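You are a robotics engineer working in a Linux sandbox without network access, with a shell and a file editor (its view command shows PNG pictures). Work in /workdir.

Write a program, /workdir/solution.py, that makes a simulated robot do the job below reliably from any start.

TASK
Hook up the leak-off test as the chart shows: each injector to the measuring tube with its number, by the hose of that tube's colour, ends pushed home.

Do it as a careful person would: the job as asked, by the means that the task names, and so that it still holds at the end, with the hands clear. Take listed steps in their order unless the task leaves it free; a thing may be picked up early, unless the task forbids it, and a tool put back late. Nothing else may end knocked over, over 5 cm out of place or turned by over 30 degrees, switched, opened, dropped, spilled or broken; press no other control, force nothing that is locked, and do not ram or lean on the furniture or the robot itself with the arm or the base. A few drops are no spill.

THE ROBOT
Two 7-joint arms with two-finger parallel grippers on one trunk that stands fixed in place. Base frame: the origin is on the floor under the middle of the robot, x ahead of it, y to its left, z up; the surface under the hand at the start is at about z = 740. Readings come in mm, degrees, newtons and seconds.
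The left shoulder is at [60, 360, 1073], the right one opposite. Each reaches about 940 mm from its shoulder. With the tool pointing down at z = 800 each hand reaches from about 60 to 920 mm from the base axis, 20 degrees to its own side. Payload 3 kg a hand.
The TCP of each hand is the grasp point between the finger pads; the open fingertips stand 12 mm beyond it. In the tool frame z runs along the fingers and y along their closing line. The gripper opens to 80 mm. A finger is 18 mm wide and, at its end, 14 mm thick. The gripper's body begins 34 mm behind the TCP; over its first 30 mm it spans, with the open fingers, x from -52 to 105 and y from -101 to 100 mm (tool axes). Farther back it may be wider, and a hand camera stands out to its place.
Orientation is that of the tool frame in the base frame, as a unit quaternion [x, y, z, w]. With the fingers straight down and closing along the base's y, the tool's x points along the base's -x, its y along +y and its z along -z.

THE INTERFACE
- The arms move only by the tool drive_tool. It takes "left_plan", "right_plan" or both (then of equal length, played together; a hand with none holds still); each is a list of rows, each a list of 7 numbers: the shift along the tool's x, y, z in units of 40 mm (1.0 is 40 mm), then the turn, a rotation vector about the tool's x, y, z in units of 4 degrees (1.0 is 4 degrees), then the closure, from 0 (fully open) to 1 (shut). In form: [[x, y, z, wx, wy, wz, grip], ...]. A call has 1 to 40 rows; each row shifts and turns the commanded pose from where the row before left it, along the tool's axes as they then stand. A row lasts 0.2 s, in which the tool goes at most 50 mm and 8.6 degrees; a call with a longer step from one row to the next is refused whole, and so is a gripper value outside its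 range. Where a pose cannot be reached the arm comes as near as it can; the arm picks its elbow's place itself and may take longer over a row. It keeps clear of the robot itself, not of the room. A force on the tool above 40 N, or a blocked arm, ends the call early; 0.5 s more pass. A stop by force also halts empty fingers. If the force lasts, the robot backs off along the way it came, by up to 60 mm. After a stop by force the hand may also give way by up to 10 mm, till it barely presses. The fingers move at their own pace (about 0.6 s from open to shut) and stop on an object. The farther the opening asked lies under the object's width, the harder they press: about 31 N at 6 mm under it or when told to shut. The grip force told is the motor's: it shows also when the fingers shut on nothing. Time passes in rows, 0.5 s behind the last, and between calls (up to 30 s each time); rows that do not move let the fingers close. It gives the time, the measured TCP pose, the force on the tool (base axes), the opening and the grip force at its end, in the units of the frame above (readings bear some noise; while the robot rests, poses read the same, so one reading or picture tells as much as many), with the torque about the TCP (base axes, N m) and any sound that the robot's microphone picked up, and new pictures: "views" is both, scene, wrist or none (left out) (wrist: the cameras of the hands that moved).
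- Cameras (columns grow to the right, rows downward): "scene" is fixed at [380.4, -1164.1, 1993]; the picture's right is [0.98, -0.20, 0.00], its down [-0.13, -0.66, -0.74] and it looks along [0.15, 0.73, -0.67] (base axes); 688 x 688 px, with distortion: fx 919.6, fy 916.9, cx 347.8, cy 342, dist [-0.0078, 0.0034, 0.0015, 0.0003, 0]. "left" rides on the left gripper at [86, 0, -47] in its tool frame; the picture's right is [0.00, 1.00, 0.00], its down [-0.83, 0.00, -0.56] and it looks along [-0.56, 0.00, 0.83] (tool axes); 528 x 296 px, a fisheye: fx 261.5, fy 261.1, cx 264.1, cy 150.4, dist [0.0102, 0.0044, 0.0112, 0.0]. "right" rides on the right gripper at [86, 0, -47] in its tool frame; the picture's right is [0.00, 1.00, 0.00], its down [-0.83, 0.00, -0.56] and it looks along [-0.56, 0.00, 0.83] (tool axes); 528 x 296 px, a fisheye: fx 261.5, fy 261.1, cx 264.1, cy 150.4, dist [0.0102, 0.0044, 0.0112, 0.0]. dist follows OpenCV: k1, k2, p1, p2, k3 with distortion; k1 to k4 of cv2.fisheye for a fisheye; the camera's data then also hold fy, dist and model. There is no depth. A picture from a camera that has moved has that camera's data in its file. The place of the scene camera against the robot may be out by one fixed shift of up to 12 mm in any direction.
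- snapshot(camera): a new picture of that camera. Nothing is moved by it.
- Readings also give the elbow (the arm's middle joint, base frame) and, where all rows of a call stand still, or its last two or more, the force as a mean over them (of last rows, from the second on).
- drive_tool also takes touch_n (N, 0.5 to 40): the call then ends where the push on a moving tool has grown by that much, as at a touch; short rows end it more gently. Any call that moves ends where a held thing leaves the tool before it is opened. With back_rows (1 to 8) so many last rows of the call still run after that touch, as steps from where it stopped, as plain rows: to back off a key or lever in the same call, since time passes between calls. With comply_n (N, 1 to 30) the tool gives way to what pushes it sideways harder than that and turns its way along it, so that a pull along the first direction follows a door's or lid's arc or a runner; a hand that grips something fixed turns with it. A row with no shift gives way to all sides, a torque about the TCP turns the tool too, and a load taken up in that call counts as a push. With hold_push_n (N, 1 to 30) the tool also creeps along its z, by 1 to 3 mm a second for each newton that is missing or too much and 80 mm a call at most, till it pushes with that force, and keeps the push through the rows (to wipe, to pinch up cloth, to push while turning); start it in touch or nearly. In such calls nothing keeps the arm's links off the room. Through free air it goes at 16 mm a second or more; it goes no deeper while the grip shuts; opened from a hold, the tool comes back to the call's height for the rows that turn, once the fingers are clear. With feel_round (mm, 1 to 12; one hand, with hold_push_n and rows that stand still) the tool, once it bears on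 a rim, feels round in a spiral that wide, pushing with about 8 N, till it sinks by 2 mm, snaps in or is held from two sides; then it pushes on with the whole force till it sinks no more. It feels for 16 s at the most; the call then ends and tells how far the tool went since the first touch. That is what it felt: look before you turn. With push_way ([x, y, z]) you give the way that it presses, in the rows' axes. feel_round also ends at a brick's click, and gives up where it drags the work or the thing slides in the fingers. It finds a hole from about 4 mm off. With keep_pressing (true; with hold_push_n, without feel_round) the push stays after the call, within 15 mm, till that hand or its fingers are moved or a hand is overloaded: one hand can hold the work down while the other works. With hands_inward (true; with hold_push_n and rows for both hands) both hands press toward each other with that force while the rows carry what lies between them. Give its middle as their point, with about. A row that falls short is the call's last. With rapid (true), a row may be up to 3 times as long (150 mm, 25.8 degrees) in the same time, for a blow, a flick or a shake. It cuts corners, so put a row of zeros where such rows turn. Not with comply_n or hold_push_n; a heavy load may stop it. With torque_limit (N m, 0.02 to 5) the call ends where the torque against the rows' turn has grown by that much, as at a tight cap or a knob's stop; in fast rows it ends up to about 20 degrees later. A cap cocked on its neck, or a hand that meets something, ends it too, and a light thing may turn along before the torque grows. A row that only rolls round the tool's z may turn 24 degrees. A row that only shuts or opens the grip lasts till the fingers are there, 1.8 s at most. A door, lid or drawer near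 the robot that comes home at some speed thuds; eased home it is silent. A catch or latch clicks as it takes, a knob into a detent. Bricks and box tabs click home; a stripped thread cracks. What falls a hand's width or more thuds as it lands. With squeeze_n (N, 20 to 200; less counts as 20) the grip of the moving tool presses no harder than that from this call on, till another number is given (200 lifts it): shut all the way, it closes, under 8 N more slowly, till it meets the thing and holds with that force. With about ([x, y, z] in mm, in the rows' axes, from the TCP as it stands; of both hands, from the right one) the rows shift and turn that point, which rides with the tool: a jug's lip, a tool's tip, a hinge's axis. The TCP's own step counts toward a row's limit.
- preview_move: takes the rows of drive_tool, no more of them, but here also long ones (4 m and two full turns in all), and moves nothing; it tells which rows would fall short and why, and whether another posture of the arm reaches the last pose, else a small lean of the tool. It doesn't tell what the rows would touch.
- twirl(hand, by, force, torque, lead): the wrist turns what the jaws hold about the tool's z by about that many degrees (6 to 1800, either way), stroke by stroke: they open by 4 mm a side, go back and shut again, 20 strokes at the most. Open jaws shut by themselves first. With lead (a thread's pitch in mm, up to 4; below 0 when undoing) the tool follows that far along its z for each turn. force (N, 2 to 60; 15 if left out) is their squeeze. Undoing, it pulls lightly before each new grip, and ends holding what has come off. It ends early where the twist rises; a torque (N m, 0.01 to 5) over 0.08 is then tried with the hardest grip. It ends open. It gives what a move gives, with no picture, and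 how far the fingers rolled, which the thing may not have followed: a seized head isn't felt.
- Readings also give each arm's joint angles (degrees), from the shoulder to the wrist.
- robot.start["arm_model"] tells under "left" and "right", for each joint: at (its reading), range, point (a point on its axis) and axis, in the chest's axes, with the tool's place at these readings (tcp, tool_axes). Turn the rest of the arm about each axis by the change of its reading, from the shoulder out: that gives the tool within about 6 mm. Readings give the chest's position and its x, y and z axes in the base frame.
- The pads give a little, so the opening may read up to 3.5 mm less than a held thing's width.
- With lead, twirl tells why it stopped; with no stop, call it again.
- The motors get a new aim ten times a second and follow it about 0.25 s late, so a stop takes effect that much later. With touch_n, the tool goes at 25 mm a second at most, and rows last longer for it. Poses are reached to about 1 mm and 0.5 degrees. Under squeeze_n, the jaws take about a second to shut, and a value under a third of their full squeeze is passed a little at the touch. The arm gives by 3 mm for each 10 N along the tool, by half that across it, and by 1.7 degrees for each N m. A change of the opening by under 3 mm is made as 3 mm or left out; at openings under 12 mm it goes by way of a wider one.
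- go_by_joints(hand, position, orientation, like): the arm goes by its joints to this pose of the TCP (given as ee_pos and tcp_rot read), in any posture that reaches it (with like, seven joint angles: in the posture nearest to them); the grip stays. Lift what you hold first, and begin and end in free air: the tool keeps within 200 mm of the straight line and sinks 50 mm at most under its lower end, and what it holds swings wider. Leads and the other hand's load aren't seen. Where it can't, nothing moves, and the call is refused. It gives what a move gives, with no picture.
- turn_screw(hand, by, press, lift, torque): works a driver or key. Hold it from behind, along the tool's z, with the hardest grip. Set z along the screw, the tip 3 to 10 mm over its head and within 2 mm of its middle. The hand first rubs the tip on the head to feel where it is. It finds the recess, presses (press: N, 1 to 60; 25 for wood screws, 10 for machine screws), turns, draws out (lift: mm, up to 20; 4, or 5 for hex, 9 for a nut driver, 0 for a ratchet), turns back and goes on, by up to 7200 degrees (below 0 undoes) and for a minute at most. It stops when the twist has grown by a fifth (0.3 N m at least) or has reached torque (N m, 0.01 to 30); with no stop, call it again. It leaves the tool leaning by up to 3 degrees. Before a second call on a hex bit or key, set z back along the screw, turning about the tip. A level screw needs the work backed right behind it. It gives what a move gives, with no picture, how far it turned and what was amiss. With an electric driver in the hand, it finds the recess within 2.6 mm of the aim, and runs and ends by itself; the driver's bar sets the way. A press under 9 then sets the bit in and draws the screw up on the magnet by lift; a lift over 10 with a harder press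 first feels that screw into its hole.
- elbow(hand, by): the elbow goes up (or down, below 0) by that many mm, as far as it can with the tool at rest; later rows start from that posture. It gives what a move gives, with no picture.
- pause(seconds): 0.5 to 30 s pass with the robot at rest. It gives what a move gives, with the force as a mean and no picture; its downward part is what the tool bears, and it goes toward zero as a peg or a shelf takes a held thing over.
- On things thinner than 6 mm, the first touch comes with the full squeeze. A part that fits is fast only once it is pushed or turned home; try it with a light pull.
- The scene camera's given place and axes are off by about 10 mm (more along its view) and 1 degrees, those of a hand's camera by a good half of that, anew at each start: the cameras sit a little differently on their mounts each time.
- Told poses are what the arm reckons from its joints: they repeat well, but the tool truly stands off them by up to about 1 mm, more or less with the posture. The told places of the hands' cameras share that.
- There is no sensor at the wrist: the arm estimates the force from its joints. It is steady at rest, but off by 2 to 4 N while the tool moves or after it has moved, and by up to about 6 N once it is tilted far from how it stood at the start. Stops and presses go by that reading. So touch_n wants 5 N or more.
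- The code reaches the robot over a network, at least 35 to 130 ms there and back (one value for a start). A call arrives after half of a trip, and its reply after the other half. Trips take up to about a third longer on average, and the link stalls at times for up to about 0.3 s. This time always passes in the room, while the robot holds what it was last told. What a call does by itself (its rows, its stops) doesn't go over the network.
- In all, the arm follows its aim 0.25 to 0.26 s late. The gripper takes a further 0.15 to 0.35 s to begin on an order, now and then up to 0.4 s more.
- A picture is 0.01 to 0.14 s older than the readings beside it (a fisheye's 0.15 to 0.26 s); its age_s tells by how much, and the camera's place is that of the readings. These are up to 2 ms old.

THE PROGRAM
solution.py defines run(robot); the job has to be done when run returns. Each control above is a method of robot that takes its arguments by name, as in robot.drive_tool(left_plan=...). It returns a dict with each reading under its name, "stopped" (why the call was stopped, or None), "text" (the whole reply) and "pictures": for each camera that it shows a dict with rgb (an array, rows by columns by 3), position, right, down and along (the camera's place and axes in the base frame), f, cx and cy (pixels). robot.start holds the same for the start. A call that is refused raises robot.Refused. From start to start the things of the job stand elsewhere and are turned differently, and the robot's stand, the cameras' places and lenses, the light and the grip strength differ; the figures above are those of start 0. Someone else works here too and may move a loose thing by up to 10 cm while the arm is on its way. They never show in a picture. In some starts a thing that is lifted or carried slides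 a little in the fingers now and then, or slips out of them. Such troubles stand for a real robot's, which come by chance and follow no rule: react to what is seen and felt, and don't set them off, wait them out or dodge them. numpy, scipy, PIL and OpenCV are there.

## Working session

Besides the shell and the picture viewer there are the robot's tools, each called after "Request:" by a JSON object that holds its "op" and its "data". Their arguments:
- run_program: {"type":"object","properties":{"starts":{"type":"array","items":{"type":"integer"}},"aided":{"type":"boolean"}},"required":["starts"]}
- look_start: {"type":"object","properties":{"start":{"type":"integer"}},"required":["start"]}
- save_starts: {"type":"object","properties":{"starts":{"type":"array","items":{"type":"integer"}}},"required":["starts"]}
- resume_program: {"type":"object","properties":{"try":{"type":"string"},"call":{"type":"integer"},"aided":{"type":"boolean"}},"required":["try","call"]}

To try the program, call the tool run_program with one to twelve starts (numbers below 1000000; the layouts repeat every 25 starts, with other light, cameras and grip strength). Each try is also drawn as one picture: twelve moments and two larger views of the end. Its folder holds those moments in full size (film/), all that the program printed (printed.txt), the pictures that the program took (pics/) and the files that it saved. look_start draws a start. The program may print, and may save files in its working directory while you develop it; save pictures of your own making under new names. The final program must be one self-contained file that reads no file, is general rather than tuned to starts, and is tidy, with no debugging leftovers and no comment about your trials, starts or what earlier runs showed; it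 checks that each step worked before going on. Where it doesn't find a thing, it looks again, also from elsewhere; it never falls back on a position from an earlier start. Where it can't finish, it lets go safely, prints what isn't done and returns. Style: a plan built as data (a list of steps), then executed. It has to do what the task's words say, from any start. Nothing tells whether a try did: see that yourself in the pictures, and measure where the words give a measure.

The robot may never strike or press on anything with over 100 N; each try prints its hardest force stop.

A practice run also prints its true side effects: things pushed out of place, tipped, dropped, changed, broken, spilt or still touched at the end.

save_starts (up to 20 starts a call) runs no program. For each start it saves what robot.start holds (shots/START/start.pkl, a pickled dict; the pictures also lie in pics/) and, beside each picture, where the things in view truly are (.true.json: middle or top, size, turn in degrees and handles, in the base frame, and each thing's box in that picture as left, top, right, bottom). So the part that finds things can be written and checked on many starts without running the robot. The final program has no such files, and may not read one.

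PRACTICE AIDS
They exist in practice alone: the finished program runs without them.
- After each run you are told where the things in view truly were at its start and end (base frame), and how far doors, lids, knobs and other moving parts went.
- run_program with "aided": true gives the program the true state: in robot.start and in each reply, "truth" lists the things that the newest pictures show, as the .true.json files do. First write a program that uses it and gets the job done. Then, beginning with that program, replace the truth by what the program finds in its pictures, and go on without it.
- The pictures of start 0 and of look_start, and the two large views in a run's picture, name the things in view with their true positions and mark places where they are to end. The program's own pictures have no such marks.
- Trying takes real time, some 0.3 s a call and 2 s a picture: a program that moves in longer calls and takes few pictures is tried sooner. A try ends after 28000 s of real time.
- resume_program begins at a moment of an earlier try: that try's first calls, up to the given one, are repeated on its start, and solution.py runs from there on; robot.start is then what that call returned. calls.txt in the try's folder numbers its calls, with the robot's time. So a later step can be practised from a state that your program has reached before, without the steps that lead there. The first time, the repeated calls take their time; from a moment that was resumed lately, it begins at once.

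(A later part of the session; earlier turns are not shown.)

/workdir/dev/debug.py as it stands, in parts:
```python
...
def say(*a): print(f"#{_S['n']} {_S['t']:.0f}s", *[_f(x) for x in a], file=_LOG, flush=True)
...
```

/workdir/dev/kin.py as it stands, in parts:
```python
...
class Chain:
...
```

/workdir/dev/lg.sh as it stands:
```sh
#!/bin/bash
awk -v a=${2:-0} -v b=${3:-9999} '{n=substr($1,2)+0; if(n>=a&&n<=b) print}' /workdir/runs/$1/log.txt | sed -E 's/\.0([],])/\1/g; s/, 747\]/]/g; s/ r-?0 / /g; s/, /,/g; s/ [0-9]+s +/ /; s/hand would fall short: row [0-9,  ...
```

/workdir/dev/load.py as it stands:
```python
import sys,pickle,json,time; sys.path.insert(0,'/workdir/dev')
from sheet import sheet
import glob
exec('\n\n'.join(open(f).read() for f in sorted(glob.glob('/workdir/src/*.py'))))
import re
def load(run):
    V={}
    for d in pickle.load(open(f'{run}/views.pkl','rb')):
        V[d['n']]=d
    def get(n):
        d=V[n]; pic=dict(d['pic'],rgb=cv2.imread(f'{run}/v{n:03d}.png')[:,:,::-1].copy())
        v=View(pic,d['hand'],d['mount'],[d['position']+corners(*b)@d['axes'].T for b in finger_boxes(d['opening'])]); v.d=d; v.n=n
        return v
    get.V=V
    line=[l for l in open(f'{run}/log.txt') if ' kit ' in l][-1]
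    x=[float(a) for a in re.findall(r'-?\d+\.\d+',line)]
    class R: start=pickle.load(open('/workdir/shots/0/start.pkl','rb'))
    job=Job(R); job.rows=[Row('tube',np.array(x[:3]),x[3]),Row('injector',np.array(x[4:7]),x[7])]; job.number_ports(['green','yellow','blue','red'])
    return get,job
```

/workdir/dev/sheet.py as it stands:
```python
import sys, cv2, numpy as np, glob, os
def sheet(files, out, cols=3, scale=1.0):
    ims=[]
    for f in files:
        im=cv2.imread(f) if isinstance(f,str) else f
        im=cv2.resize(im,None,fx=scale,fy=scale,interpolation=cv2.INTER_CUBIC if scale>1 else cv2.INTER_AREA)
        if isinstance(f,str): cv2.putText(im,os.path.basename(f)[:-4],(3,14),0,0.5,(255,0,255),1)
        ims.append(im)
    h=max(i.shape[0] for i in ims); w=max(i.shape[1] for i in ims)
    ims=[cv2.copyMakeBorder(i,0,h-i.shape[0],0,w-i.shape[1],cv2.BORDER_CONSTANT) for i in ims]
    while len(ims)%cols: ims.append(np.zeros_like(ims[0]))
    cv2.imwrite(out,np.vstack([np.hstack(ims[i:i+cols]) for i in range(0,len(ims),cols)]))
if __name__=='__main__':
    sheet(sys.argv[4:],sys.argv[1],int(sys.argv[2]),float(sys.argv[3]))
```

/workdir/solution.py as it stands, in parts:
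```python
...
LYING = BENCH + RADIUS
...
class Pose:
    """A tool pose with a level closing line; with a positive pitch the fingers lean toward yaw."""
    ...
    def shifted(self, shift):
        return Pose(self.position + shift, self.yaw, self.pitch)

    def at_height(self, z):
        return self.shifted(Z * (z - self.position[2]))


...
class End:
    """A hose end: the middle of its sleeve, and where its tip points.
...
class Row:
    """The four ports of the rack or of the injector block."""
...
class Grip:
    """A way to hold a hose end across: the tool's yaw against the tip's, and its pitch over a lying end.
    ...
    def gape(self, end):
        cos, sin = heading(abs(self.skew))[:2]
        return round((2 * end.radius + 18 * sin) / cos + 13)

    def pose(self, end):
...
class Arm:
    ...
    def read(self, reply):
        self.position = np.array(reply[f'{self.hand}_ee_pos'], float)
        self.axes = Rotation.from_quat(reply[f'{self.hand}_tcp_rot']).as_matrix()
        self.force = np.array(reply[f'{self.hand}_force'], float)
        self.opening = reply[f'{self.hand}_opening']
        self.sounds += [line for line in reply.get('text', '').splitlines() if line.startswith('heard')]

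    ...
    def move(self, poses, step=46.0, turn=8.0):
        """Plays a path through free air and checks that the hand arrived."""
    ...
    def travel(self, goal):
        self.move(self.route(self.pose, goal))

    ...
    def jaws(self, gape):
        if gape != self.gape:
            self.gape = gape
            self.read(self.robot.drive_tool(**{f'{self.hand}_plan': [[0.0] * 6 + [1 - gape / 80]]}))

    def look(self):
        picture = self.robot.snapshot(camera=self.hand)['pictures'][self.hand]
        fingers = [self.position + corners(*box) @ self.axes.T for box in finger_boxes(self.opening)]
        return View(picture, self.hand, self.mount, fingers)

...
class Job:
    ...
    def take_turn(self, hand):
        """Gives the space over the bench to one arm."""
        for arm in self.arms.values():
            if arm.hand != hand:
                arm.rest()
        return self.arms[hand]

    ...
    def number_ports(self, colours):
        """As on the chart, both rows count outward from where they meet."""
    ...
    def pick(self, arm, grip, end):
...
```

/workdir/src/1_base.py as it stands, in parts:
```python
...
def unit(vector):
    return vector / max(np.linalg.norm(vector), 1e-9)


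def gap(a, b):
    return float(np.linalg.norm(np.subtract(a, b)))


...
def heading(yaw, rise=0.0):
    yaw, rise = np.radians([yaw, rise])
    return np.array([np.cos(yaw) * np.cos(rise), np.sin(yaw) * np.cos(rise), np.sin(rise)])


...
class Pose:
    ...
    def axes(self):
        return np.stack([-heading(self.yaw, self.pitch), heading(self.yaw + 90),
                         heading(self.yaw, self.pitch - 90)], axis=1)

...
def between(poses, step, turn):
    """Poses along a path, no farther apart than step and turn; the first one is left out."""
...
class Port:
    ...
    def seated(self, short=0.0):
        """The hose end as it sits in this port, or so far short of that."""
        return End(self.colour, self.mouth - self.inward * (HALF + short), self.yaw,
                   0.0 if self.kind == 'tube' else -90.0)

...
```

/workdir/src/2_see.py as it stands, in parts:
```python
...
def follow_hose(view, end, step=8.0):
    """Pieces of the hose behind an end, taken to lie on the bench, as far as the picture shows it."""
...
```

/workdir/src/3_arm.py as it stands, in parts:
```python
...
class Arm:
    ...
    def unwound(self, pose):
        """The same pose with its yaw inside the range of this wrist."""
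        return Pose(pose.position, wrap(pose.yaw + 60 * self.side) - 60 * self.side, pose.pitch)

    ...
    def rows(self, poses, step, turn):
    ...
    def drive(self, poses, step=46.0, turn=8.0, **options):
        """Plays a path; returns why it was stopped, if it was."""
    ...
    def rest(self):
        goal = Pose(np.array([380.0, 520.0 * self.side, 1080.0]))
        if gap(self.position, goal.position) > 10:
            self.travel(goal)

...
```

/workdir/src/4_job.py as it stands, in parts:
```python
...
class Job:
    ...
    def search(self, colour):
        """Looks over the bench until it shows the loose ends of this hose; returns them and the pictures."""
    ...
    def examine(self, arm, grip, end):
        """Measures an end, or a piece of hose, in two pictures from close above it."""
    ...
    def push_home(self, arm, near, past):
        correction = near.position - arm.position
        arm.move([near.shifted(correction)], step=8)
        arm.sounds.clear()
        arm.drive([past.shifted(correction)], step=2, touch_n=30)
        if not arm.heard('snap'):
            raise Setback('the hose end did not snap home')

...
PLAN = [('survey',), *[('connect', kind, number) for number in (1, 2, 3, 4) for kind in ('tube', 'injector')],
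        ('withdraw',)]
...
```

View /workdir/v/a.png

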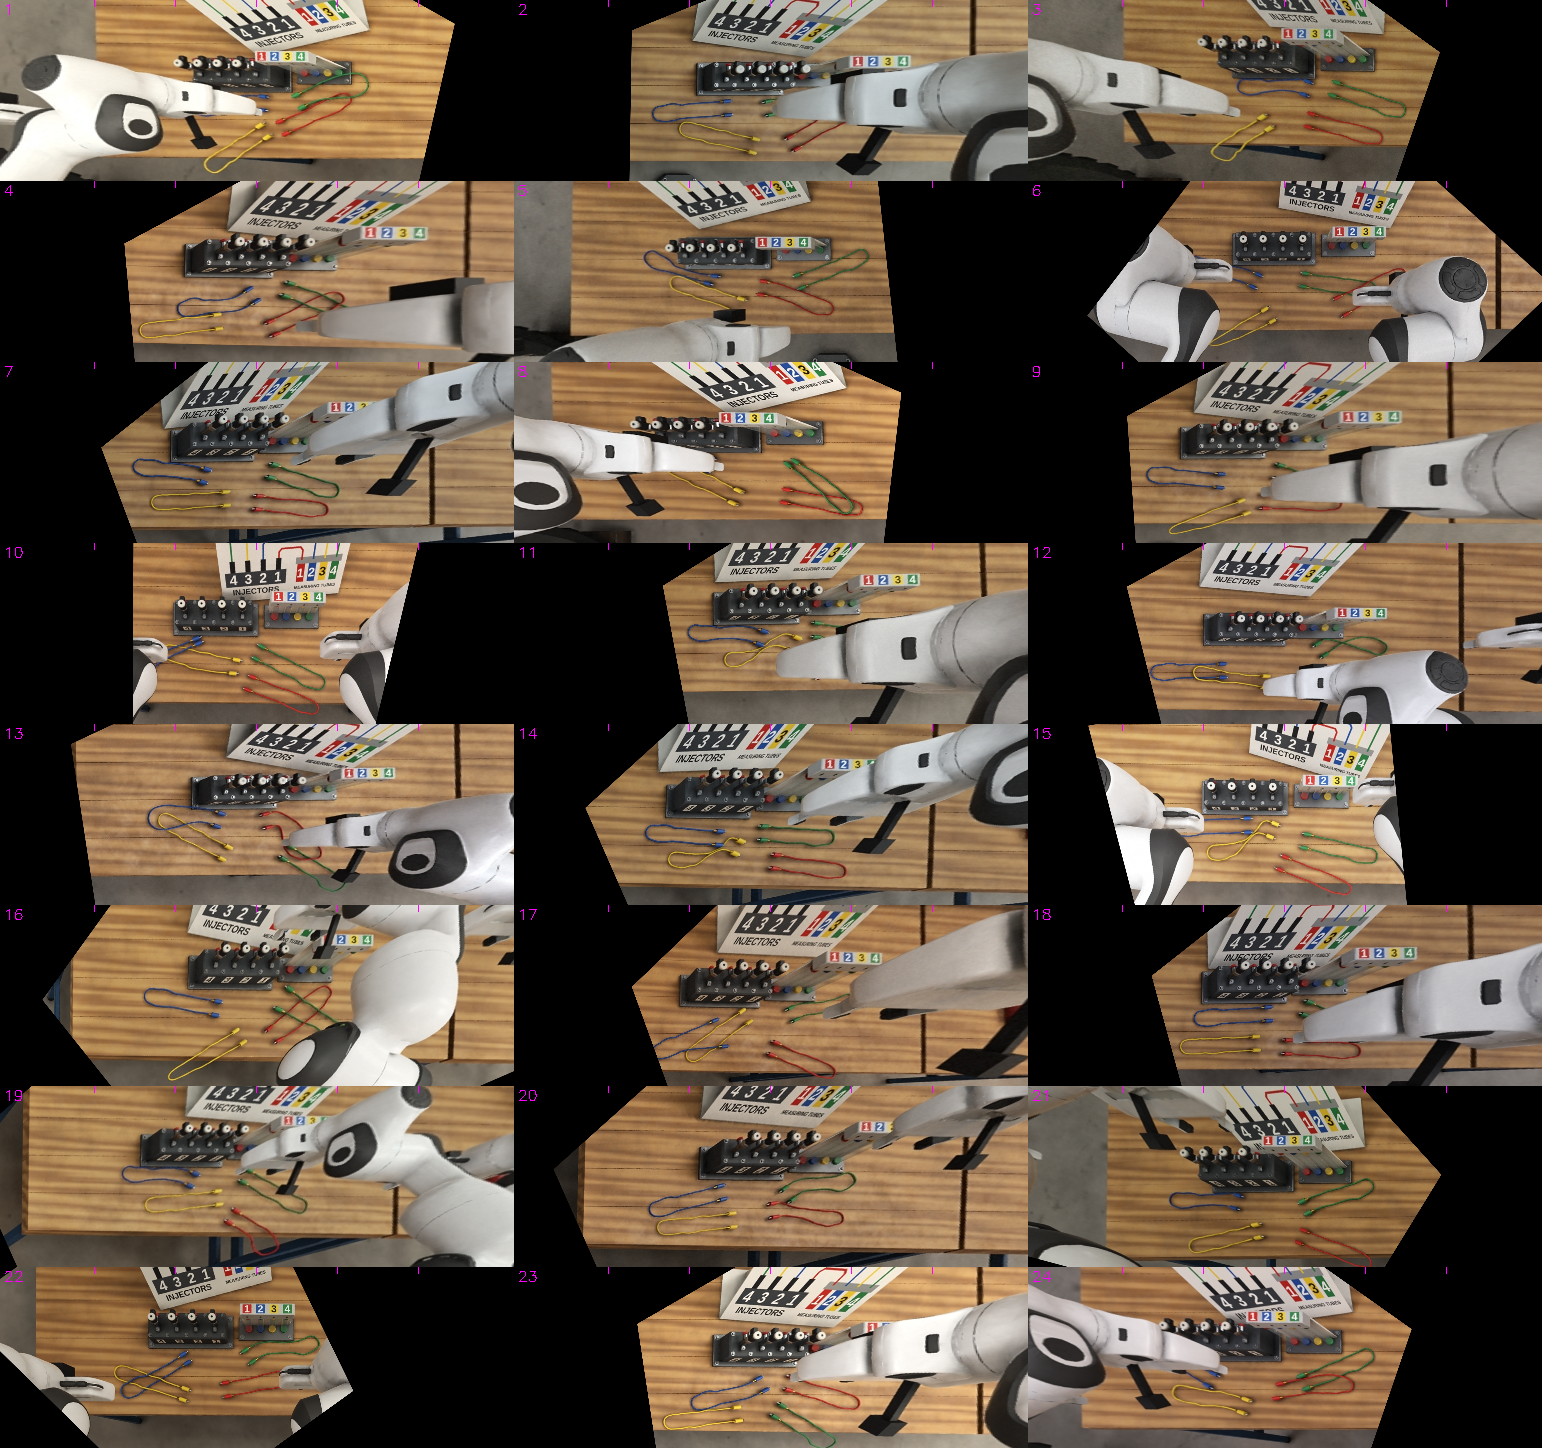

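```bash
cd /workdir && dev/lg.sh 010_start0 0 110 200 | head -40; grep ' kit ' runs/010_start*/log.txt; head -50 runs/010_start0/calls.txt | cut -c1-150 | tail -12; cat dev/t9.py | head -40
```

```text
#32 kit [[[744.7,-131,874.8] 0.10] [[750.6,144.3,865.1] 0.13]] [[1.6,-2.1,-9.7,0.2,0.7,0.2] [0.7,-5,-7.9,0.3,0.4,0.6]] [green yellow blue red]
#32 connect tube 1
#34 -> search [[End(r [493.7,-17.2] y80) End(r [543,-25.8] y81)] [v34]]
#36 examine R G(0,12,0) End(r [543,-25.8] y81)
#41 -> examine [End(r [544.4,-25.3] y81) [v39 v41]]
#44 shut R P([544,-27,755] 81 12) err [0.2,0.2,-0.1] F [1.5,-1.3,2.8] o 12.50
#51 !! drive_tool r  ['heard: snap']
#51 drive R P([740,-69,883] 0 12) err [-8.7,1.4,0] F [-26.2,-3.6,5.9] o 12.50 {'step': 2,'touch_n': 30}
#55 connect injector 1
#57 -> search [[End(r [476.1,25.4] y109)] [v57]]
#59 examine L G(180,-40,0) End(r [476.1,25.4] y109)
#64 -> examine [End(r [475.2,26.4] y109) [v62 v64]]
#67 shut L P([477,22,756] -71 -40) err [-0,-0.6,-0.8] F [-2.3,2.5,1.6] o 12.50
#74 !! drive_tool l  ['heard: snap']
#74 drive L P([744,52,875] 325 50) err [-0.7,0.4,9.1] F [-6.8,-3.7,17.3] o 12.50 {'step': 2,'touch_n': 30}
#78 connect tube 2
#80 -> search [[End(b [664,194.1] y-99) End(b [614.4,201.8] y-100)] [v80]]
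#81 examine L G(0,0,20) Pc(b [632.2,311.7,742.5] y-97)
#86 -> examine [Pc(b [631.2,311.8,744] y-97) [v84 v86]]
#89 shut L P([631,311,752] -77 0) err [-0.7,-0.3,0.2] F [-0.3,0.2,-0.3] o 3.40
#91 !! drive_tool l d): the force on the tool changed by as much as w ["stopped in row 4 (left hand): the force on the tool changed by as much as was asked; the commanded pose now lies on th
#91 drive L P([532,278,752] -97 0) err [-0.6,0.2,4.4] F [-2.9,0.8,3.6] o 3.40 {'step': 4,'touch_n': 12}
#93 -> relocate End(b [514.7,169] y-100)
#95 -> search [[End(b [666,188.8] y-72) End(b [514.7,169.3] y-99)] [v95]]
#97 preview r right (row 4: joint 7 at its end (1 is at the shoulder); short by 4.0 mm and 1.0 degrees; another posture of 
#98 preview r right (row 4: joint 7 at its end (1 is at the shoulder); short by 14.0 mm and 2.0 degrees; another posture of
#99 examine L G(0,12,0) End(b [514.7,169.3] y-99)
#104 -> examine [End(b [513.8,168.9,746.6] y-100 r-19) [v102 v104]]
#105 examine L G(180,0,0) End(b [514.7,169.3] y-99)
#109 -> examine [End(b [515.6,171.2,745.6] y-100 r13) [v107 v109]]
runs/010_start0/log.txt:#32 42s kit [[[744.7, -131.0, 874.8] 0.10] [[750.6, 144.3, 865.1] 0.13]] [[1.6, -2.1, -9.7, 0.2, 0.7, 0.2] [0.7, -5.0, -7.9, 0.3, 0.4, 0.6]] [green yellow blue red]
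runs/010_start13/log.txt:#32 41s kit [[[793.9, -180.4, 874.8] 0.06] [[799.7, 94.7, 865.2] 0.08]] [[2.8, 4.6, -9.0, 0.4, 0.2, -0.4] [1.3, -4.4, -3.4, -0.4, -0.1, -0.8]] [green yellow blue red]
runs/010_start3/log.txt:#30 40s kit [[[793.4, -229.9, 874.7] 0.02] [[799.4, 45.2, 865.0] 0.12]] [[-3.5, 1.3, 4.6, -0.2, 0.3, 0.0] [2.0, 0.9, -9.6, 0.5, -0.0, -1.1]] [green yellow blue red]
runs/010_start9/log.txt:#32 40s kit [[[743.3, -29.4, 873.2] 0.00] [[749.4, 245.7, 863.8] 0.12]] [[-1.5, -1.5, 2.6, -0.2, 0.4, 0.2] [2.9, 0.1, 13.8, -0.4, -0.3, -0.2]] [green yellow blue red]
39 55.4 s snapshot
40 57.1 s drive_tool
41 57.2 s snapshot
42 59.5 s drive_tool
43 61.3 s drive_tool
44 62.5 s drive_tool
45 62.6 s snapshot
46 64.9 s drive_tool
47 68.9 s drive_tool
48 70.2 s drive_tool
49 70.3 s snapshot
50 71.4 s drive_tool
exec(open('/workdir/dev/load.py').read())
get,job=load('runs/009_start0'); ims=[]
for n,col,key,done in ((34,'green',('tube',4),0),(97,'green',('injector',4),0),(166,'blue',('tube',2),1),(254,'blue',('injector',2),1),(484,'yellow',('injector',3),1),(126,'red',('injector',1),0)):
    v=get(n); im=v.rgb[:,:,::-1].copy(); job.ports['injector',1].done=bool(done)
    ends=[e for e in job.loose_ends(v,col) if e.score>0.7 and e.centre[2]<800]
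    t=time.time(); W=job.carrying_ways(job.ports[key],ends,[v])
    for e in ends:
        for p in follow_hose(v,e): cv2.circle(im,tuple(v.project(p.centre).astype(int)),1,(255,255,255),-1)
    print(n,len(W),round(time.time()-t,1))
    for arm,grip,h,path,goal in W[:1]:
        print('  ',arm.hand,grip,h.centre.round(),h.radius,goal.centre.round(),round(goal.yaw))
        cv2.circle(im,tuple(v.project(h.centre).astype(int)),5,(255,0,255),1)
        a,b=v.project(np.array([goal.centre,goal.centre+goal.axis*30])).astype(int); cv2.arrowedLine(im,tuple(a),tuple(b),(255,0,255),1)
    ims.append(im)
sheet(ims,'v/a.png',3,1)
for a,b,c in ((39,41,(660,-170,742.5)),):
    V=[get(a),get(b)]
    e=job.loose_ends(get(34),'green')
    for p in follow_hose(get(34),e[0])[2:12:3]:
        t=time.time(); f=fit_piece(V,p); print(p.centre.round(1),round(p.yaw),f.centre.round(1),round(f.yaw),round(f.score,2),round(time.time()-t,2))
```

```bash
cd /workdir && cat > dev/exp.sh <<'E'
#!/bin/bash
# build solution.py = src + experiment file (defines experiment(job, robot)) + debug wrapper
cd /workdir
python3 - "$1" <<'P'
import sys,glob
s='\n\n\n'.join(open(f).read().strip('\n') for f in sorted(glob.glob('src/*.py')))+'\n'
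s+=open('dev/explib.py').read()+open(sys.argv[1]).read()+open('dev/debug.py').read()
open('solution.py','w').write(s)
compile(s,'solution.py','exec')
P
E
chmod +x dev/exp.sh; cat > dev/explib.py <<'E'

KITS = {0: ([744.7, -131.0, 874.8], 0.10, [750.6, 144.3, 865.1], 0.13, [1.6, -2.1, -9.7, 0.2, 0.7, 0.2], [0.7, -5.0, -7.9, 0.3, 0.4, 0.6]),
        13: ([793.9, -180.4, 874.8], 0.06, [799.7, 94.7, 865.2], 0.08, [2.8, 4.6, -9.0, 0.4, 0.2, -0.4], [1.3, -4.4, -3.4, -0.4, -0.1, -0.8]),
        3: ([793.4, -229.9, 874.7], 0.02, [799.4, 45.2, 865.0], 0.12, [-3.5, 1.3, 4.6, -0.2, 0.3, 0.0], [2.0, 0.9, -9.6, 0.5, -0.0, -1.1]),
        9: ([743.3, -29.4, 873.2], 0.00, [749.4, 245.7, 863.8], 0.12, [-1.5, -1.5, 2.6, -0.2, 0.4, 0.2], [2.9, 0.1, 13.8, -0.4, -0.3, -0.2])}
def known(job, s):
    a, b, c, d, l, r = KITS[s]
    job.rows = [Row('tube', np.array(a), b), Row('injector', np.array(c), d)]
    job.arms['left'].mount, job.arms['right'].mount = np.array(l), np.array(r)
    job.number_ports(['green', 'yellow', 'blue', 'red'])
    for arm in job.arms.values(): arm.gape = round(arm.opening) if arm.opening > 15 else 0.0
def P(x, y, z, yaw=0, pitch=0): return Pose(np.array([x, y, z], float), yaw, pitch)
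def things(r, word):
    T = r.get('truth') or []; T = T.get('things', T) if isinstance(T, dict) else T
    return [t for t in T if word in t['name']]
def scene(robot, word='red', tag=''):
    r = robot.snapshot(camera='scene'); cv2.imwrite(f"s{_S['n']:03d}.png", r['pictures']['scene']['rgb'][:, :, ::-1])
    say(tag, f"{r['time_s']:.2f}", [(t['centre'], t.get('tilt'), t.get('yaw')) if 'end' in t['name'] else t.get('corners') for t in things(r, word)])
def run(robot):
    experiment(Job(robot), robot)
E
cat > dev/e1.py <<'E'
def experiment(job, robot):
    known(job, 0); L, R = job.arms['left'], job.arms['right']
    job.take_turn('right')
    g = Grip(0, 12); e = End('red', np.array([544.0, -25.5, LYING]), 81)
    R.jaws(g.gape(e)); R.travel(g.pose(e).shifted(60 * Z)); job.pick(R, g, e)
    L.travel(P(480, 330, 1000, -90, 50))
    p = R.pose
    for z in (900, 1050):
        R.move([p.at_height(z)], step=20); scene(robot, tag=f'z{z}'); L.look()
    R.move([P(560, -60, 1250, 81, 12)], step=20)
    for i in range(6): scene(robot, tag='top')
    L.look()
    for yaw, pitch in ((81, 45), (81, 80), (0, 12), (0, 45), (0, 80), (0, -20)):
        R.move([P(560, -60, 1250, yaw, pitch)], step=20, turn=5)
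        for i in range(2): scene(robot, tag=f'{yaw} {pitch}')
        robot.pause(seconds=3); scene(robot, tag='  later'); L.look()
E
dev/exp.sh dev/e1.py
```

```text
(no output)
```

Request:
{"op": "resume_program", "data": {"try": "010_start0", "call": 32, "aided": true}}

```text
start 0: the program ran to its end; ended at 64 s after 10 calls; force stops 0; side effects: lo hose red b is still touched; picture: runs/011_start0/film.png
truly, at the start (base frame, mm): red hose middle [492.0, -168.0, 743.0]; red hose end middle [493.0, -17.0, 747.0], turned 10.0 degrees; red hose end middle [543.0, -26.0, 747.0], turned 162.0 degrees; blue hose middle [663.0, 346.0, 743.0]; blue hose end middle [614.0, 203.0, 747.0], turned 8.0 degrees; blue hose end middle [663.0, 195.0, 747.0], turned 107.0 degrees; yellow hose middle [600.0, 170.0, 743.0]; yellow hose end middle [594.0, 43.0, 747.0], turned 18.0 degrees; yellow hose end middle [639.0, 22.0, 747.0], turned 151.0 degrees; green hose middle [692.0, -234.0, 743.0]; green hose end middle [637.0, -97.0, 747.0], turned -167.0 degrees; green hose end middle [684.0, -81.0, 747.0], turned 24.0 degrees
truly, at the end (base frame, mm): red hose middle [520.0, -155.0, 787.0]; red hose end middle [487.0, -7.0, 747.0], turned -5.0 degrees; red hose end middle [543.0, -27.0, 892.0], turned 166.0 degrees; blue hose middle [663.0, 346.0, 743.0]; blue hose end middle [614.0, 203.0, 747.0], turned 8.0 degrees; blue hose end middle [663.0, 195.0, 747.0], turned 107.0 degrees; yellow hose middle [600.0, 170.0, 743.0]; yellow hose end middle [594.0, 43.0, 747.0], turned 18.0 degrees; yellow hose end middle [639.0, 22.0, 747.0], turned 151.0 degrees; green hose middle [692.0, -234.0, 743.0]; green hose end middle [637.0, -97.0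, 747.0], turned -167.0 degrees; green hose end middle [684.0, -81.0, 747.0], turned 24.0 degrees
Traceback (most recent call last):
  File "solution.py", line 1073, in run
    try: _run(_Proxy(robot))
         ~~~~^^^^^^^^^^^^^^^
  File "solution.py", line 986, in run
    experiment(Job(robot), robot)
    ~~~~~~~~~~^^^^^^^^^^^^^^^^^^^
  File "solution.py", line 995, in experiment
    R.move([p.at_height(z)], step=20); scene(robot, tag=f'z{z}'); L.look()
                                       ~~~~~^^^^^^^^^^^^^^^^^^^^
  File "solution.py", line 984, in scene
    say(tag, f"{r['time_s']:.2f}", [(t['centre'], t.get('tilt'), t.get('yaw')) if 'end' in t['name'] else t.get('corners') for t in things(r, word)])
                ~^^^^^^^^^^
KeyError: 'time_s'

calls 10 pics 0 sim 63.7 real 21
```

```bash
cd /workdir && sed -i "s/f\"{r\['time_s'\]:.2f}\"/f\"{r.get('time_s', _S['t']):.2f}\"/" dev/explib.py && dev/exp.sh dev/e1.py
```

```text
(no output)
```

Request:
{"op": "resume_program", "data": {"try": "010_start0", "call": 32, "aided": true}}

```text
start 0: the program ran to its end; ended at 116 s after 58 calls; force stops 0; side effects: lo hose red b is still touched; picture: runs/012_start0/film.png
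truly, at the start (base frame, mm): red hose middle [492.0, -168.0, 743.0]; red hose end middle [493.0, -17.0, 747.0], turned 10.0 degrees; red hose end middle [543.0, -26.0, 747.0], turned 162.0 degrees; blue hose middle [663.0, 346.0, 743.0]; blue hose end middle [614.0, 203.0, 747.0], turned 8.0 degrees; blue hose end middle [663.0, 195.0, 747.0], turned 107.0 degrees; yellow hose middle [600.0, 170.0, 743.0]; yellow hose end middle [594.0, 43.0, 747.0], turned 18.0 degrees; yellow hose end middle [639.0, 22.0, 747.0], turned 151.0 degrees; green hose middle [692.0, -234.0, 743.0]; green hose end middle [637.0, -97.0, 747.0], turned -167.0 degrees; green hose end middle [684.0, -81.0, 747.0], turned 24.0 degrees
truly, at the end (base frame, mm): red hose middle [476.0, -70.0, 1041.0]; red hose end middle [471.0, -51.0, 769.0], turned -4.0 degrees; red hose end middle [556.0, -62.0, 1241.0], turned 176.0 degrees; blue hose middle [663.0, 346.0, 743.0]; blue hose end middle [614.0, 203.0, 747.0], turned 8.0 degrees; blue hose end middle [663.0, 195.0, 747.0], turned 107.0 degrees; yellow hose middle [600.0, 170.0, 743.0]; yellow hose end middle [594.0, 43.0, 747.0], turned 18.0 degrees; yellow hose end middle [639.0, 22.0, 747.0], turned 151.0 degrees; green hose middle [692.0, -234.0, 743.0]; green hose end middle [637.0, -97.0, 747.0], turned -167.0 degrees; green hose end middle [684.0, -81.0, 747.0], turned 24.0 degrees
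calls 58 pics 9 sim 115.9 real 140
```

```bash
cd /workdir && cut -c1-210 runs/012_start0/log.txt | sed 's/\.0//g'; python3 dev/sheet.py v/a.png 3 1 runs/012_start0/v*.png; python3 dev/sheet.py v/b.png 3 0.75 $(ls runs/012_start0/s*.png | sed -n '2p;8p;11p;14p;17p;26p')
```

```text
#0 0s kit [[[744.7, -131, 874.8] 0.10] [[750.6, 144.3, 865.1] 0.13]] [[1.6, -2.1, -9.7, 0.2, 0.7, 0.2] [0.7, -5, -7.9, 0.3, 0.4, 0.6]] [green yellow blue red]
#3 52s      drive R P([544, -27, 815] 81 12) err [2.2, -1.6, -1.9] F [0.4, -0.4, 2.6] o 26.60 
#7 57s      shut R P([544, -27, 755] 81 12) err [0.7, 0.3, 0.2] F [-1.5, -1.1, 1.6] o 12.50
#10 64s z900 63.70 [[[5400 -470 8920] [4850 -280 7470] [5290 -2540 7460] [5590 -2530 7630]] [[4870 -70 7470] 90 -50] [[5430 -270 8920] 90 1690]]
#13 66s z1050 66.40 [[[5400 -470 10420] [4820 -200 7540] [5520 -2260 8540] [5650 -2250 8750]] [[4810 00 7500] 77 -10] [[5430 -270 10420] 90 1690]]
#16 70s top 69.70 [[[4970 -510 7800] [4970 -510 7800] [5460 -1350 11220] [5740 -1400 10170]] [[4950 -430 7610] 24 570] [[5590 -600 12410] 90 1690]]
#17 70s top 69.70 [[[4990 -550 7800] [4990 -550 7800] [5470 -1360 11230] [5760 -1420 10180]] [[4960 -470 7610] 23 580] [[5590 -600 12410] 90 1680]]
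#18 70s top 69.70 [[[5000 -590 7800] [5000 -590 7800] [5750 -1450 10300] [5770 -1450 10180]] [[4970 -510 7610] 23 580] [[5590 -600 12410] 90 1680]]
#19 70s top 69.70 [[[5010 -630 7800] [5010 -630 7800] [5770 -1470 10310] [5790 -1470 10190]] [[4980 -560 7610] 22 580] [[5590 -600 12410] 90 1680]]
#20 70s top 69.70 [[[5010 -660 7810] [5010 -660 7810] [5790 -1480 10260] [5800 -1480 10190]] [[4990 -590 7610] 22 580] [[5590 -600 12410] 90 1680]]
#21 70s top 69.70 [[[5020 -690 7810] [5020 -690 7810] [5800 -1500 10260] [5800 -1500 10200]] [[5000 -610 7610] 22 580] [[5590 -600 12410] 90 1680]]
#24 73s 81 45 73.10 [[[5560 -740 12320] [5080 -780 7790] [6120 -1560 9950] [6120 -1560 10010]] [[5040 -690 7610] 27 570] [[5590 -570 12430] 123 840]]
#25 73s 81 45 73.10 [[[5560 -740 12320] [5080 -780 7790] [6120 -1560 9950] [6120 -1560 10010]] [[5040 -690 7610] 27 570] [[5590 -570 12430] 123 840]]
#27 77s   later 77.10 [[[5560 -740 12320] [5080 -780 7790] [6120 -1560 9950] [6120 -1560 10010]] [[5040 -690 7610] 27 570] [[5590 -570 12430] 123 840]]
#30 80s 81 80 79.90 [[[5160 -700 7790] [5160 -700 7790] [6450 -1190 9910] [6460 -1190 9970]] [[5080 -650 7600] 28 560] [[5600 -550 12460] 158 830]]
#31 80s 81 80 79.90 [[[5160 -700 7790] [5160 -700 7790] [6450 -1190 9910] [6460 -1190 9970]] [[5080 -650 7600] 28 560] [[5600 -550 12460] 158 830]]
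#33 84s   later 83.90 [[[5160 -700 7790] [5160 -700 7790] [6450 -1190 9910] [6460 -1190 9970]] [[5080 -650 7600] 28 560] [[5600 -550 12460] 158 830]]
#36 89s 0 12 89.40 [[[4880 -580 7830] [4640 -1120 10630] [4630 -1300 10210] [5390 -620 12410]] [[4930 -580 7620] 13 40] [[5590 -620 12410] 90 960]]
#37 89s 0 12 89.40 [[[4880 -580 7830] [4640 -1120 10630] [4630 -1300 10210] [5390 -620 12410]] [[4930 -580 7620] 13 40] [[5590 -620 12410] 90 960]]
#39 93s   later 93.40 [[[4880 -580 7830] [4640 -1120 10630] [4630 -1300 10210] [5390 -620 12410]] [[4930 -580 7620] 13 40] [[5590 -620 12410] 90 960]]
#42 96s 0 45 960 [[[4900 -630 7830] [4760 -1620 10040] [4760 -1630 10100] [5460 -620 12310]] [[4940 -600 7620] 12 20] [[5630 -620 12420] 122 40]]
#43 96s 0 45 960 [[[4900 -630 7830] [4760 -1620 10040] [4760 -1630 10100] [5460 -620 12310]] [[4940 -600 7620] 12 20] [[5630 -620 12420] 122 40]]
#45 100s   later 99.90 [[[4900 -630 7830] [4760 -1620 10040] [4760 -1630 10100] [5460 -620 12310]] [[4940 -600 7620] 12 20] [[5630 -620 12420] 122 40]]
#48 103s 0 80 102.70 [[[5580 -620 12270] [5120 -670 7800] [5540 -1770 10000] [5540 -1770 10000]] [[5050 -630 7610] 23 20] [[5660 -620 12460] 157 20]]
#49 103s 0 80 102.70 [[[5580 -620 12270] [5120 -670 7800] [5550 -1770 10000] [5550 -1770 10000]] [[5060 -630 7610] 23 20] [[5660 -620 12460] 157 20]]
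#51 107s   later 106.60 [[[5580 -620 12270] [5130 -670 7800] [5560 -1760 10000] [5560 -1760 10000]] [[5060 -630 7610] 24 20] [[5660 -620 12460] 157 20]]
#54 112s 0 -20 111.90 [[[5380 -620 12530] [4690 -720 11360] [4650 -1050 10370] [5380 -620 12530]] [[4780 -530 7710] 4 -60] [[5560 -620 12410] 58 1760]]
#55 112s 0 -20 111.90 [[[5380 -620 12530] [4730 -590 9120] [4660 -1050 10370] [5380 -620 12530]] [[4770 -530 7700] 4 -50] [[5560 -620 12410] 58 1760]]
#57 116s   later 115.90 [[[4700 -510 7960] [4660 -1050 10360] [5380 -620 12530] [5380 -620 12530]] [[4710 -510 7690] 3 -40] [[5560 -620 12410] 58 1760]]
```

View /workdir/v/a.png

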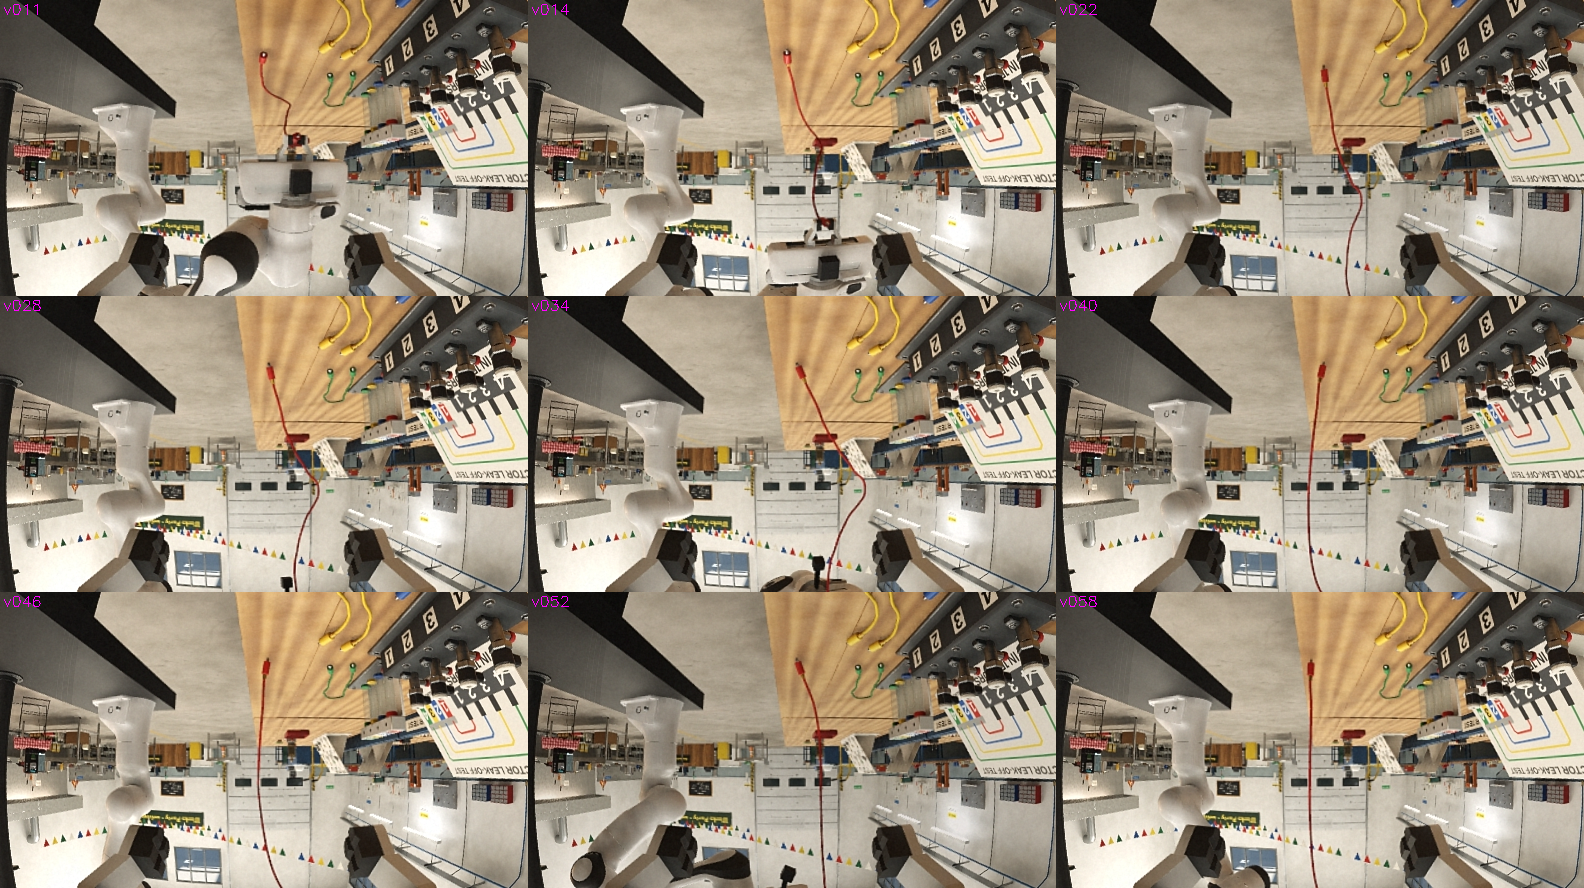

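View /workdir/v/b.png

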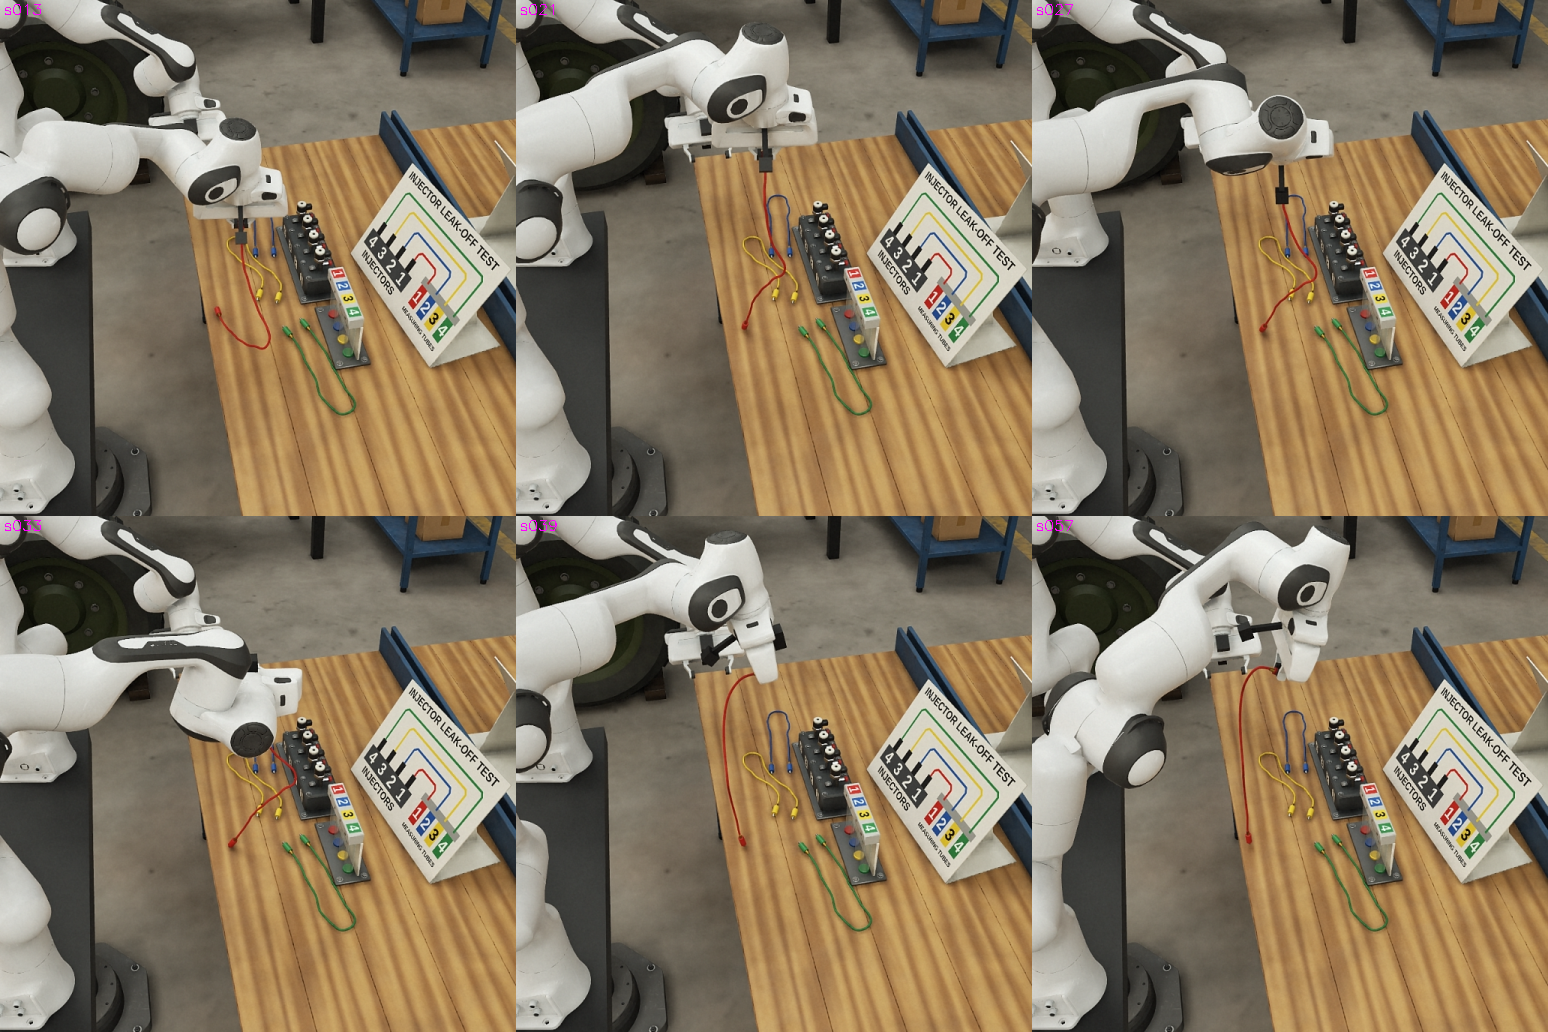

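```bash
cd /workdir
cat > dev/t10.py <<'E'
import sys,pickle; sys.path.insert(0,'dev')
exec(open('dev/load.py').read()); from kin import Chain
st=pickle.load(open('shots/0/start.pkl','rb'))
C={h:Chain(st,h) for h in ('left','right')}
print(np.degrees(C['left'].lim).round().tolist())
def t(h,x,y,z,yaw,pitch):
    c=C[h]; q=c.at.copy(); p0=Pose(c.p,0,0); goal=Pose(np.array([x,y,z],float),yaw,pitch)
    for p in between([p0,goal],60,15): q,m,P=c.ik(p.position,p.axes,q,it=14)
    q,m,P=c.ik(p.position,p.axes,q)
    print(h[0],x,y,z,yaw,pitch,'margin',round(m),np.degrees(q).round().astype(int).tolist(),'elbow',P[3].round().astype(int).tolist())
for a in [(580,0,950,-45,50),(580,0,950,-80,50),(580,0,950,-80,70),(580,0,1100,-45,50),(580,0,1100,-80,70),(630,-100,950,-45,50),(580,80,1380,-70,25),(630,80,1380,-70,25),(630,0,1380,-70,30),(580,0,1400,-90,45),(630,0,1450,-80,70)]: t('left',*a)
for a in [(580,0,950,45,50),(580,0,950,80,50),(580,-80,1380,70,25),(600,0,1420,180,-40),(630,0,1420,180,-60),(735,33,881,180,-40),(785,33,881,180,-40),(735,-293,881,180,-40),(785,-293,881,180,-40),(785,33,881,0,12)]: t('right',*a)
E
python3 dev/t10.py
```

```text
[[-164.0, 164.0], [-99.0, 99.0], [-164.0, 164.0], [6.0, 174.0], [-164.0, 164.0], [-33.0, 179.0], [-209.0, 119.0]]
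l 580 0 950 -45 50 margin 8 [-11, 30, 50, 135, 16, -25, -38] elbow [272, 338, 1320]
l 580 0 950 -80 50 margin 53 [20, 18, 11, 121, 82, 34, -120] elbow [217, 286, 1350]
l 580 0 950 -80 70 margin 51 [29, 20, -4, 123, 107, 55, -142] elbow [224, 277, 1343]
l 580 0 1100 -45 50 margin 36 [33, 2, 8, 127, 67, 3, -69] elbow [132, 299, 1386]
l 580 0 1100 -80 70 margin 51 [40, 4, -15, 123, 95, 51, -122] elbow [153, 310, 1382]
l 630 -100 950 -45 50 margin 16 [29, 33, 7, 114, -19, -17, 9] elbow [268, 235, 1292]
l 580 80 1380 -70 25 margin 73 [15, 0, 8, 79, 18, 84, -47] elbow [136, 329, 1389]
l 630 80 1380 -70 25 margin 59 [12, 11, 10, 65, 17, 87, -47] elbow [192, 317, 1369]
l 630 0 1380 -70 30 margin 56 [16, 15, 14, 62, 16, 80, -41] elbow [207, 298, 1358]
l 580 0 1400 -90 45 margin 70 [21, 5, 3, 76, 41, 80, -67] elbow [163, 317, 1380]
l 630 0 1450 -80 70 margin 74 [25, 5, -5, 80, 65, 63, -73] elbow [161, 319, 1381]
r 580 0 950 45 50 margin 8 [3, 24, 29, 135, -9, -25, -11] elbow [254, -310, 1331]
r 580 0 950 80 50 margin 53 [26, 17, 5, 121, 84, 35, -120] elbow [213, -279, 1350]
r 580 -80 1380 70 25 margin 73 [21, 0, 1, 79, 18, 84, -47] elbow [136, -329, 1389]
r 600 0 1420 180 -40 margin 69 [22, 5, 19, 75, -28, 71, -137] elbow [145, -296, 1382]
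r 630 0 1420 180 -60 margin 81 [20, 0, 18, 88, -46, 48, -124] elbow [126, -309, 1389]
r 735 33 881 180 -40 margin 53 [22, 46, 11, 88, -71, 26, -93] elbow [317, -242, 1237]
r 785 33 881 180 -40 margin 46 [20, 53, 12, 76, -64, 28, -103] elbow [337, -240, 1198]
r 735 -293 881 180 -40 margin 33 [-5, 34, 4, 106, -103, 0, -80] elbow [303, -377, 1290]
r 785 -293 881 180 -40 margin 35 [-7, 40, 6, 100, -80, 2, -104] elbow [324, -383, 1265]
r 785 33 881 0 12 margin 37 [26, 62, 7, 53, -15, 56, 36] elbow [341, -214, 1151]
```

```bash
cd /workdir && cat >> dev/explib.py <<'E'
def together(robot, goals, step=30, turn=6):
    goals = {arm: arm.unwound(p) for arm, p in goals.items()}
    n = max(len(list(between([arm.pose, p], step, turn))) for arm, p in goals.items())
    plans = {}
    for arm, p in goals.items():
        a = arm.pose
        plans[f'{arm.hand}_plan'] = arm.rows([Pose(a.position + (p.position - a.position) * s, a.yaw + (p.yaw - a.yaw) * s, a.pitch + (p.pitch - a.pitch) * s) for s in list(np.arange(1, n + 1) / n) + [1]], 99, 99)
    r = robot.drive_tool(**plans)
    for arm, p in goals.items():
        arm.read(r); arm.pose = p; arm.aim = p.position, p.axes
        say('together', arm, p, arm.position - p.position, arm.force, float(arm.opening))
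def true_ends(colour):
    T = _S['truth']; T = T.get('things', T) if isinstance(T, dict) else T
    hose = [np.array(c) for t in T if t['name'] == colour + ' hose' for c in t['corners']]
    out = []
    for t in T:
        if t['name'] == colour + ' hose end':
            c = np.array(t['centre']); h = min(hose, key=lambda p: gap(p, c)) if hose else c + Z
            out.append((c, unit(c - h) if gap(h, c) < 30 else -Z, t['tilt']))
    return sorted(out, key=lambda e: e[0][2])
def inhand(arm, colour):
    arm.look(); E = true_ends(colour)
    if E:
        c, a, t = min(E, key=lambda e: gap(e[0], arm.position))
        say('inhand', arm, (c - arm.position) @ arm.axes, np.round(a @ arm.axes * 100), t, float(arm.opening))
def bgrip(centre, yaw, pitch, above=6, behind=5.5):
    p = Pose(np.zeros(3), yaw, pitch); c, s = heading(40)[:2]
    return p.shifted(centre - p.axes @ (behind * np.array([c, 0, s]) + above * np.array([-s, 0, c])))
E
cat > dev/e2.py <<'E'
def take(job, robot, T, H, colour):
    s = T.side
    T.jaws(44)
    T.travel(P(H.position[0], H.position[1] + s * 280, 1100, -s * 90, 30))
    for i in range(4): T.look(); say('far', true_ends(colour)); robot.pause(seconds=0.5)
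    robot.pause(seconds=2); T.look(); c, a, t = true_ends(colour)[0]; say('far', true_ends(colour))
    H.move([H.pose.shifted(Z * min(980 - c[2], 60))], step=10); robot.pause(seconds=2); T.look(); c, a, t = true_ends(colour)[0]; say('far', true_ends(colour))
    for yaw in (-s * 40, -s * 120, -s * 80):
        T.move([Pose(c - heading(yaw) * 60 + 20 * Z, yaw, 25)], step=20)
        T.look(); say('close', true_ends(colour))
    c, a, t = true_ends(colour)[0]; yaw = -s * 80
    pitch = 50 + np.degrees(np.arctan2(a @ heading(yaw), -a[2]))
    g = bgrip(c, yaw, pitch); say('take', g)
    T.move([g.shifted(-heading(yaw) * 45)], step=15); T.look(); say('pre', true_ends(colour))
    T.move([g], step=8); inhand(T, colour)
    T.jaws(0); inhand(T, colour)
def experiment(job, robot):
    known(job, 0); L, R = job.arms['left'], job.arms['right']
    ends, views = job.search('red'); job.take_turn('right')
    piece = follow_hose(views[0], max(ends, key=lambda e: e.centre[0]))[17]
    g = Grip(0, 0); piece, _ = job.examine(R, g, piece); job.pick(R, g, piece)
    R.move([R.pose.at_height(1000), P(590, -40, 1380, 80, 15)], step=20); scene(robot)
    take(job, robot, L, R, 'red'); scene(robot)
    together(robot, {L: P(590, 50, 1380, -80, 25), R: P(590, -130, 1230, 80, 15)}, step=20); scene(robot); inhand(L, 'red')
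    R.jaws(60); scene(robot); R.move([R.pose.shifted(-130 * Y)]); scene(robot)
    take(job, robot, R, L, 'red'); scene(robot)
    tube, inj = job.ports['tube', 1], job.ports['injector', 1]
    together(robot, {L: P(600, 200, 1100, -70, 30), R: P(590, -100, 1050, 130, 0)}, step=20); scene(robot)
    b = lambda port, short, yaw, pitch: bgrip(port.seated(short).centre, yaw, pitch)
    together(robot, {L: P(620, 230, 1020, -60, 30), R: b(tube, 60, 180, -40).at_height(980)}, step=20); scene(robot)
    R.move([b(tube, 60, 180, -40), b(tube, 14, 180, -40)], step=15); inhand(R, 'red'); scene(robot); L.look()
    job.push_home(R, b(tube, 14, 180, -40), b(tube, -9, 180, -40)); inhand(R, 'red')
    R.drive([Pose(R.position, R.pose.yaw, R.pose.pitch).shifted(tube.inward)], step=4); R.jaws(22); R.move([R.pose.shifted(-45 * R.axes[:, 2])], step=15); R.look()
    R.move([R.pose.at_height(1050), P(520, -350, 1080, 90, 0)]); scene(robot)
    L.move([b(inj, 70, -35, 50), b(inj, 14, -35, 50)], step=15); inhand(L, 'red'); scene(robot)
    job.push_home(L, b(inj, 14, -35, 50), b(inj, -9, -35, 50)); inhand(L, 'red')
    L.drive([Pose(L.position, L.pose.yaw, L.pose.pitch).shifted(inj.inward)], step=4); L.jaws(22); L.move([L.pose.shifted(-45 * L.axes[:, 2])], step=15); L.look(); L.rest(); scene(robot)
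E
dev/exp.sh dev/e2.py
```

```text
(no output)
```

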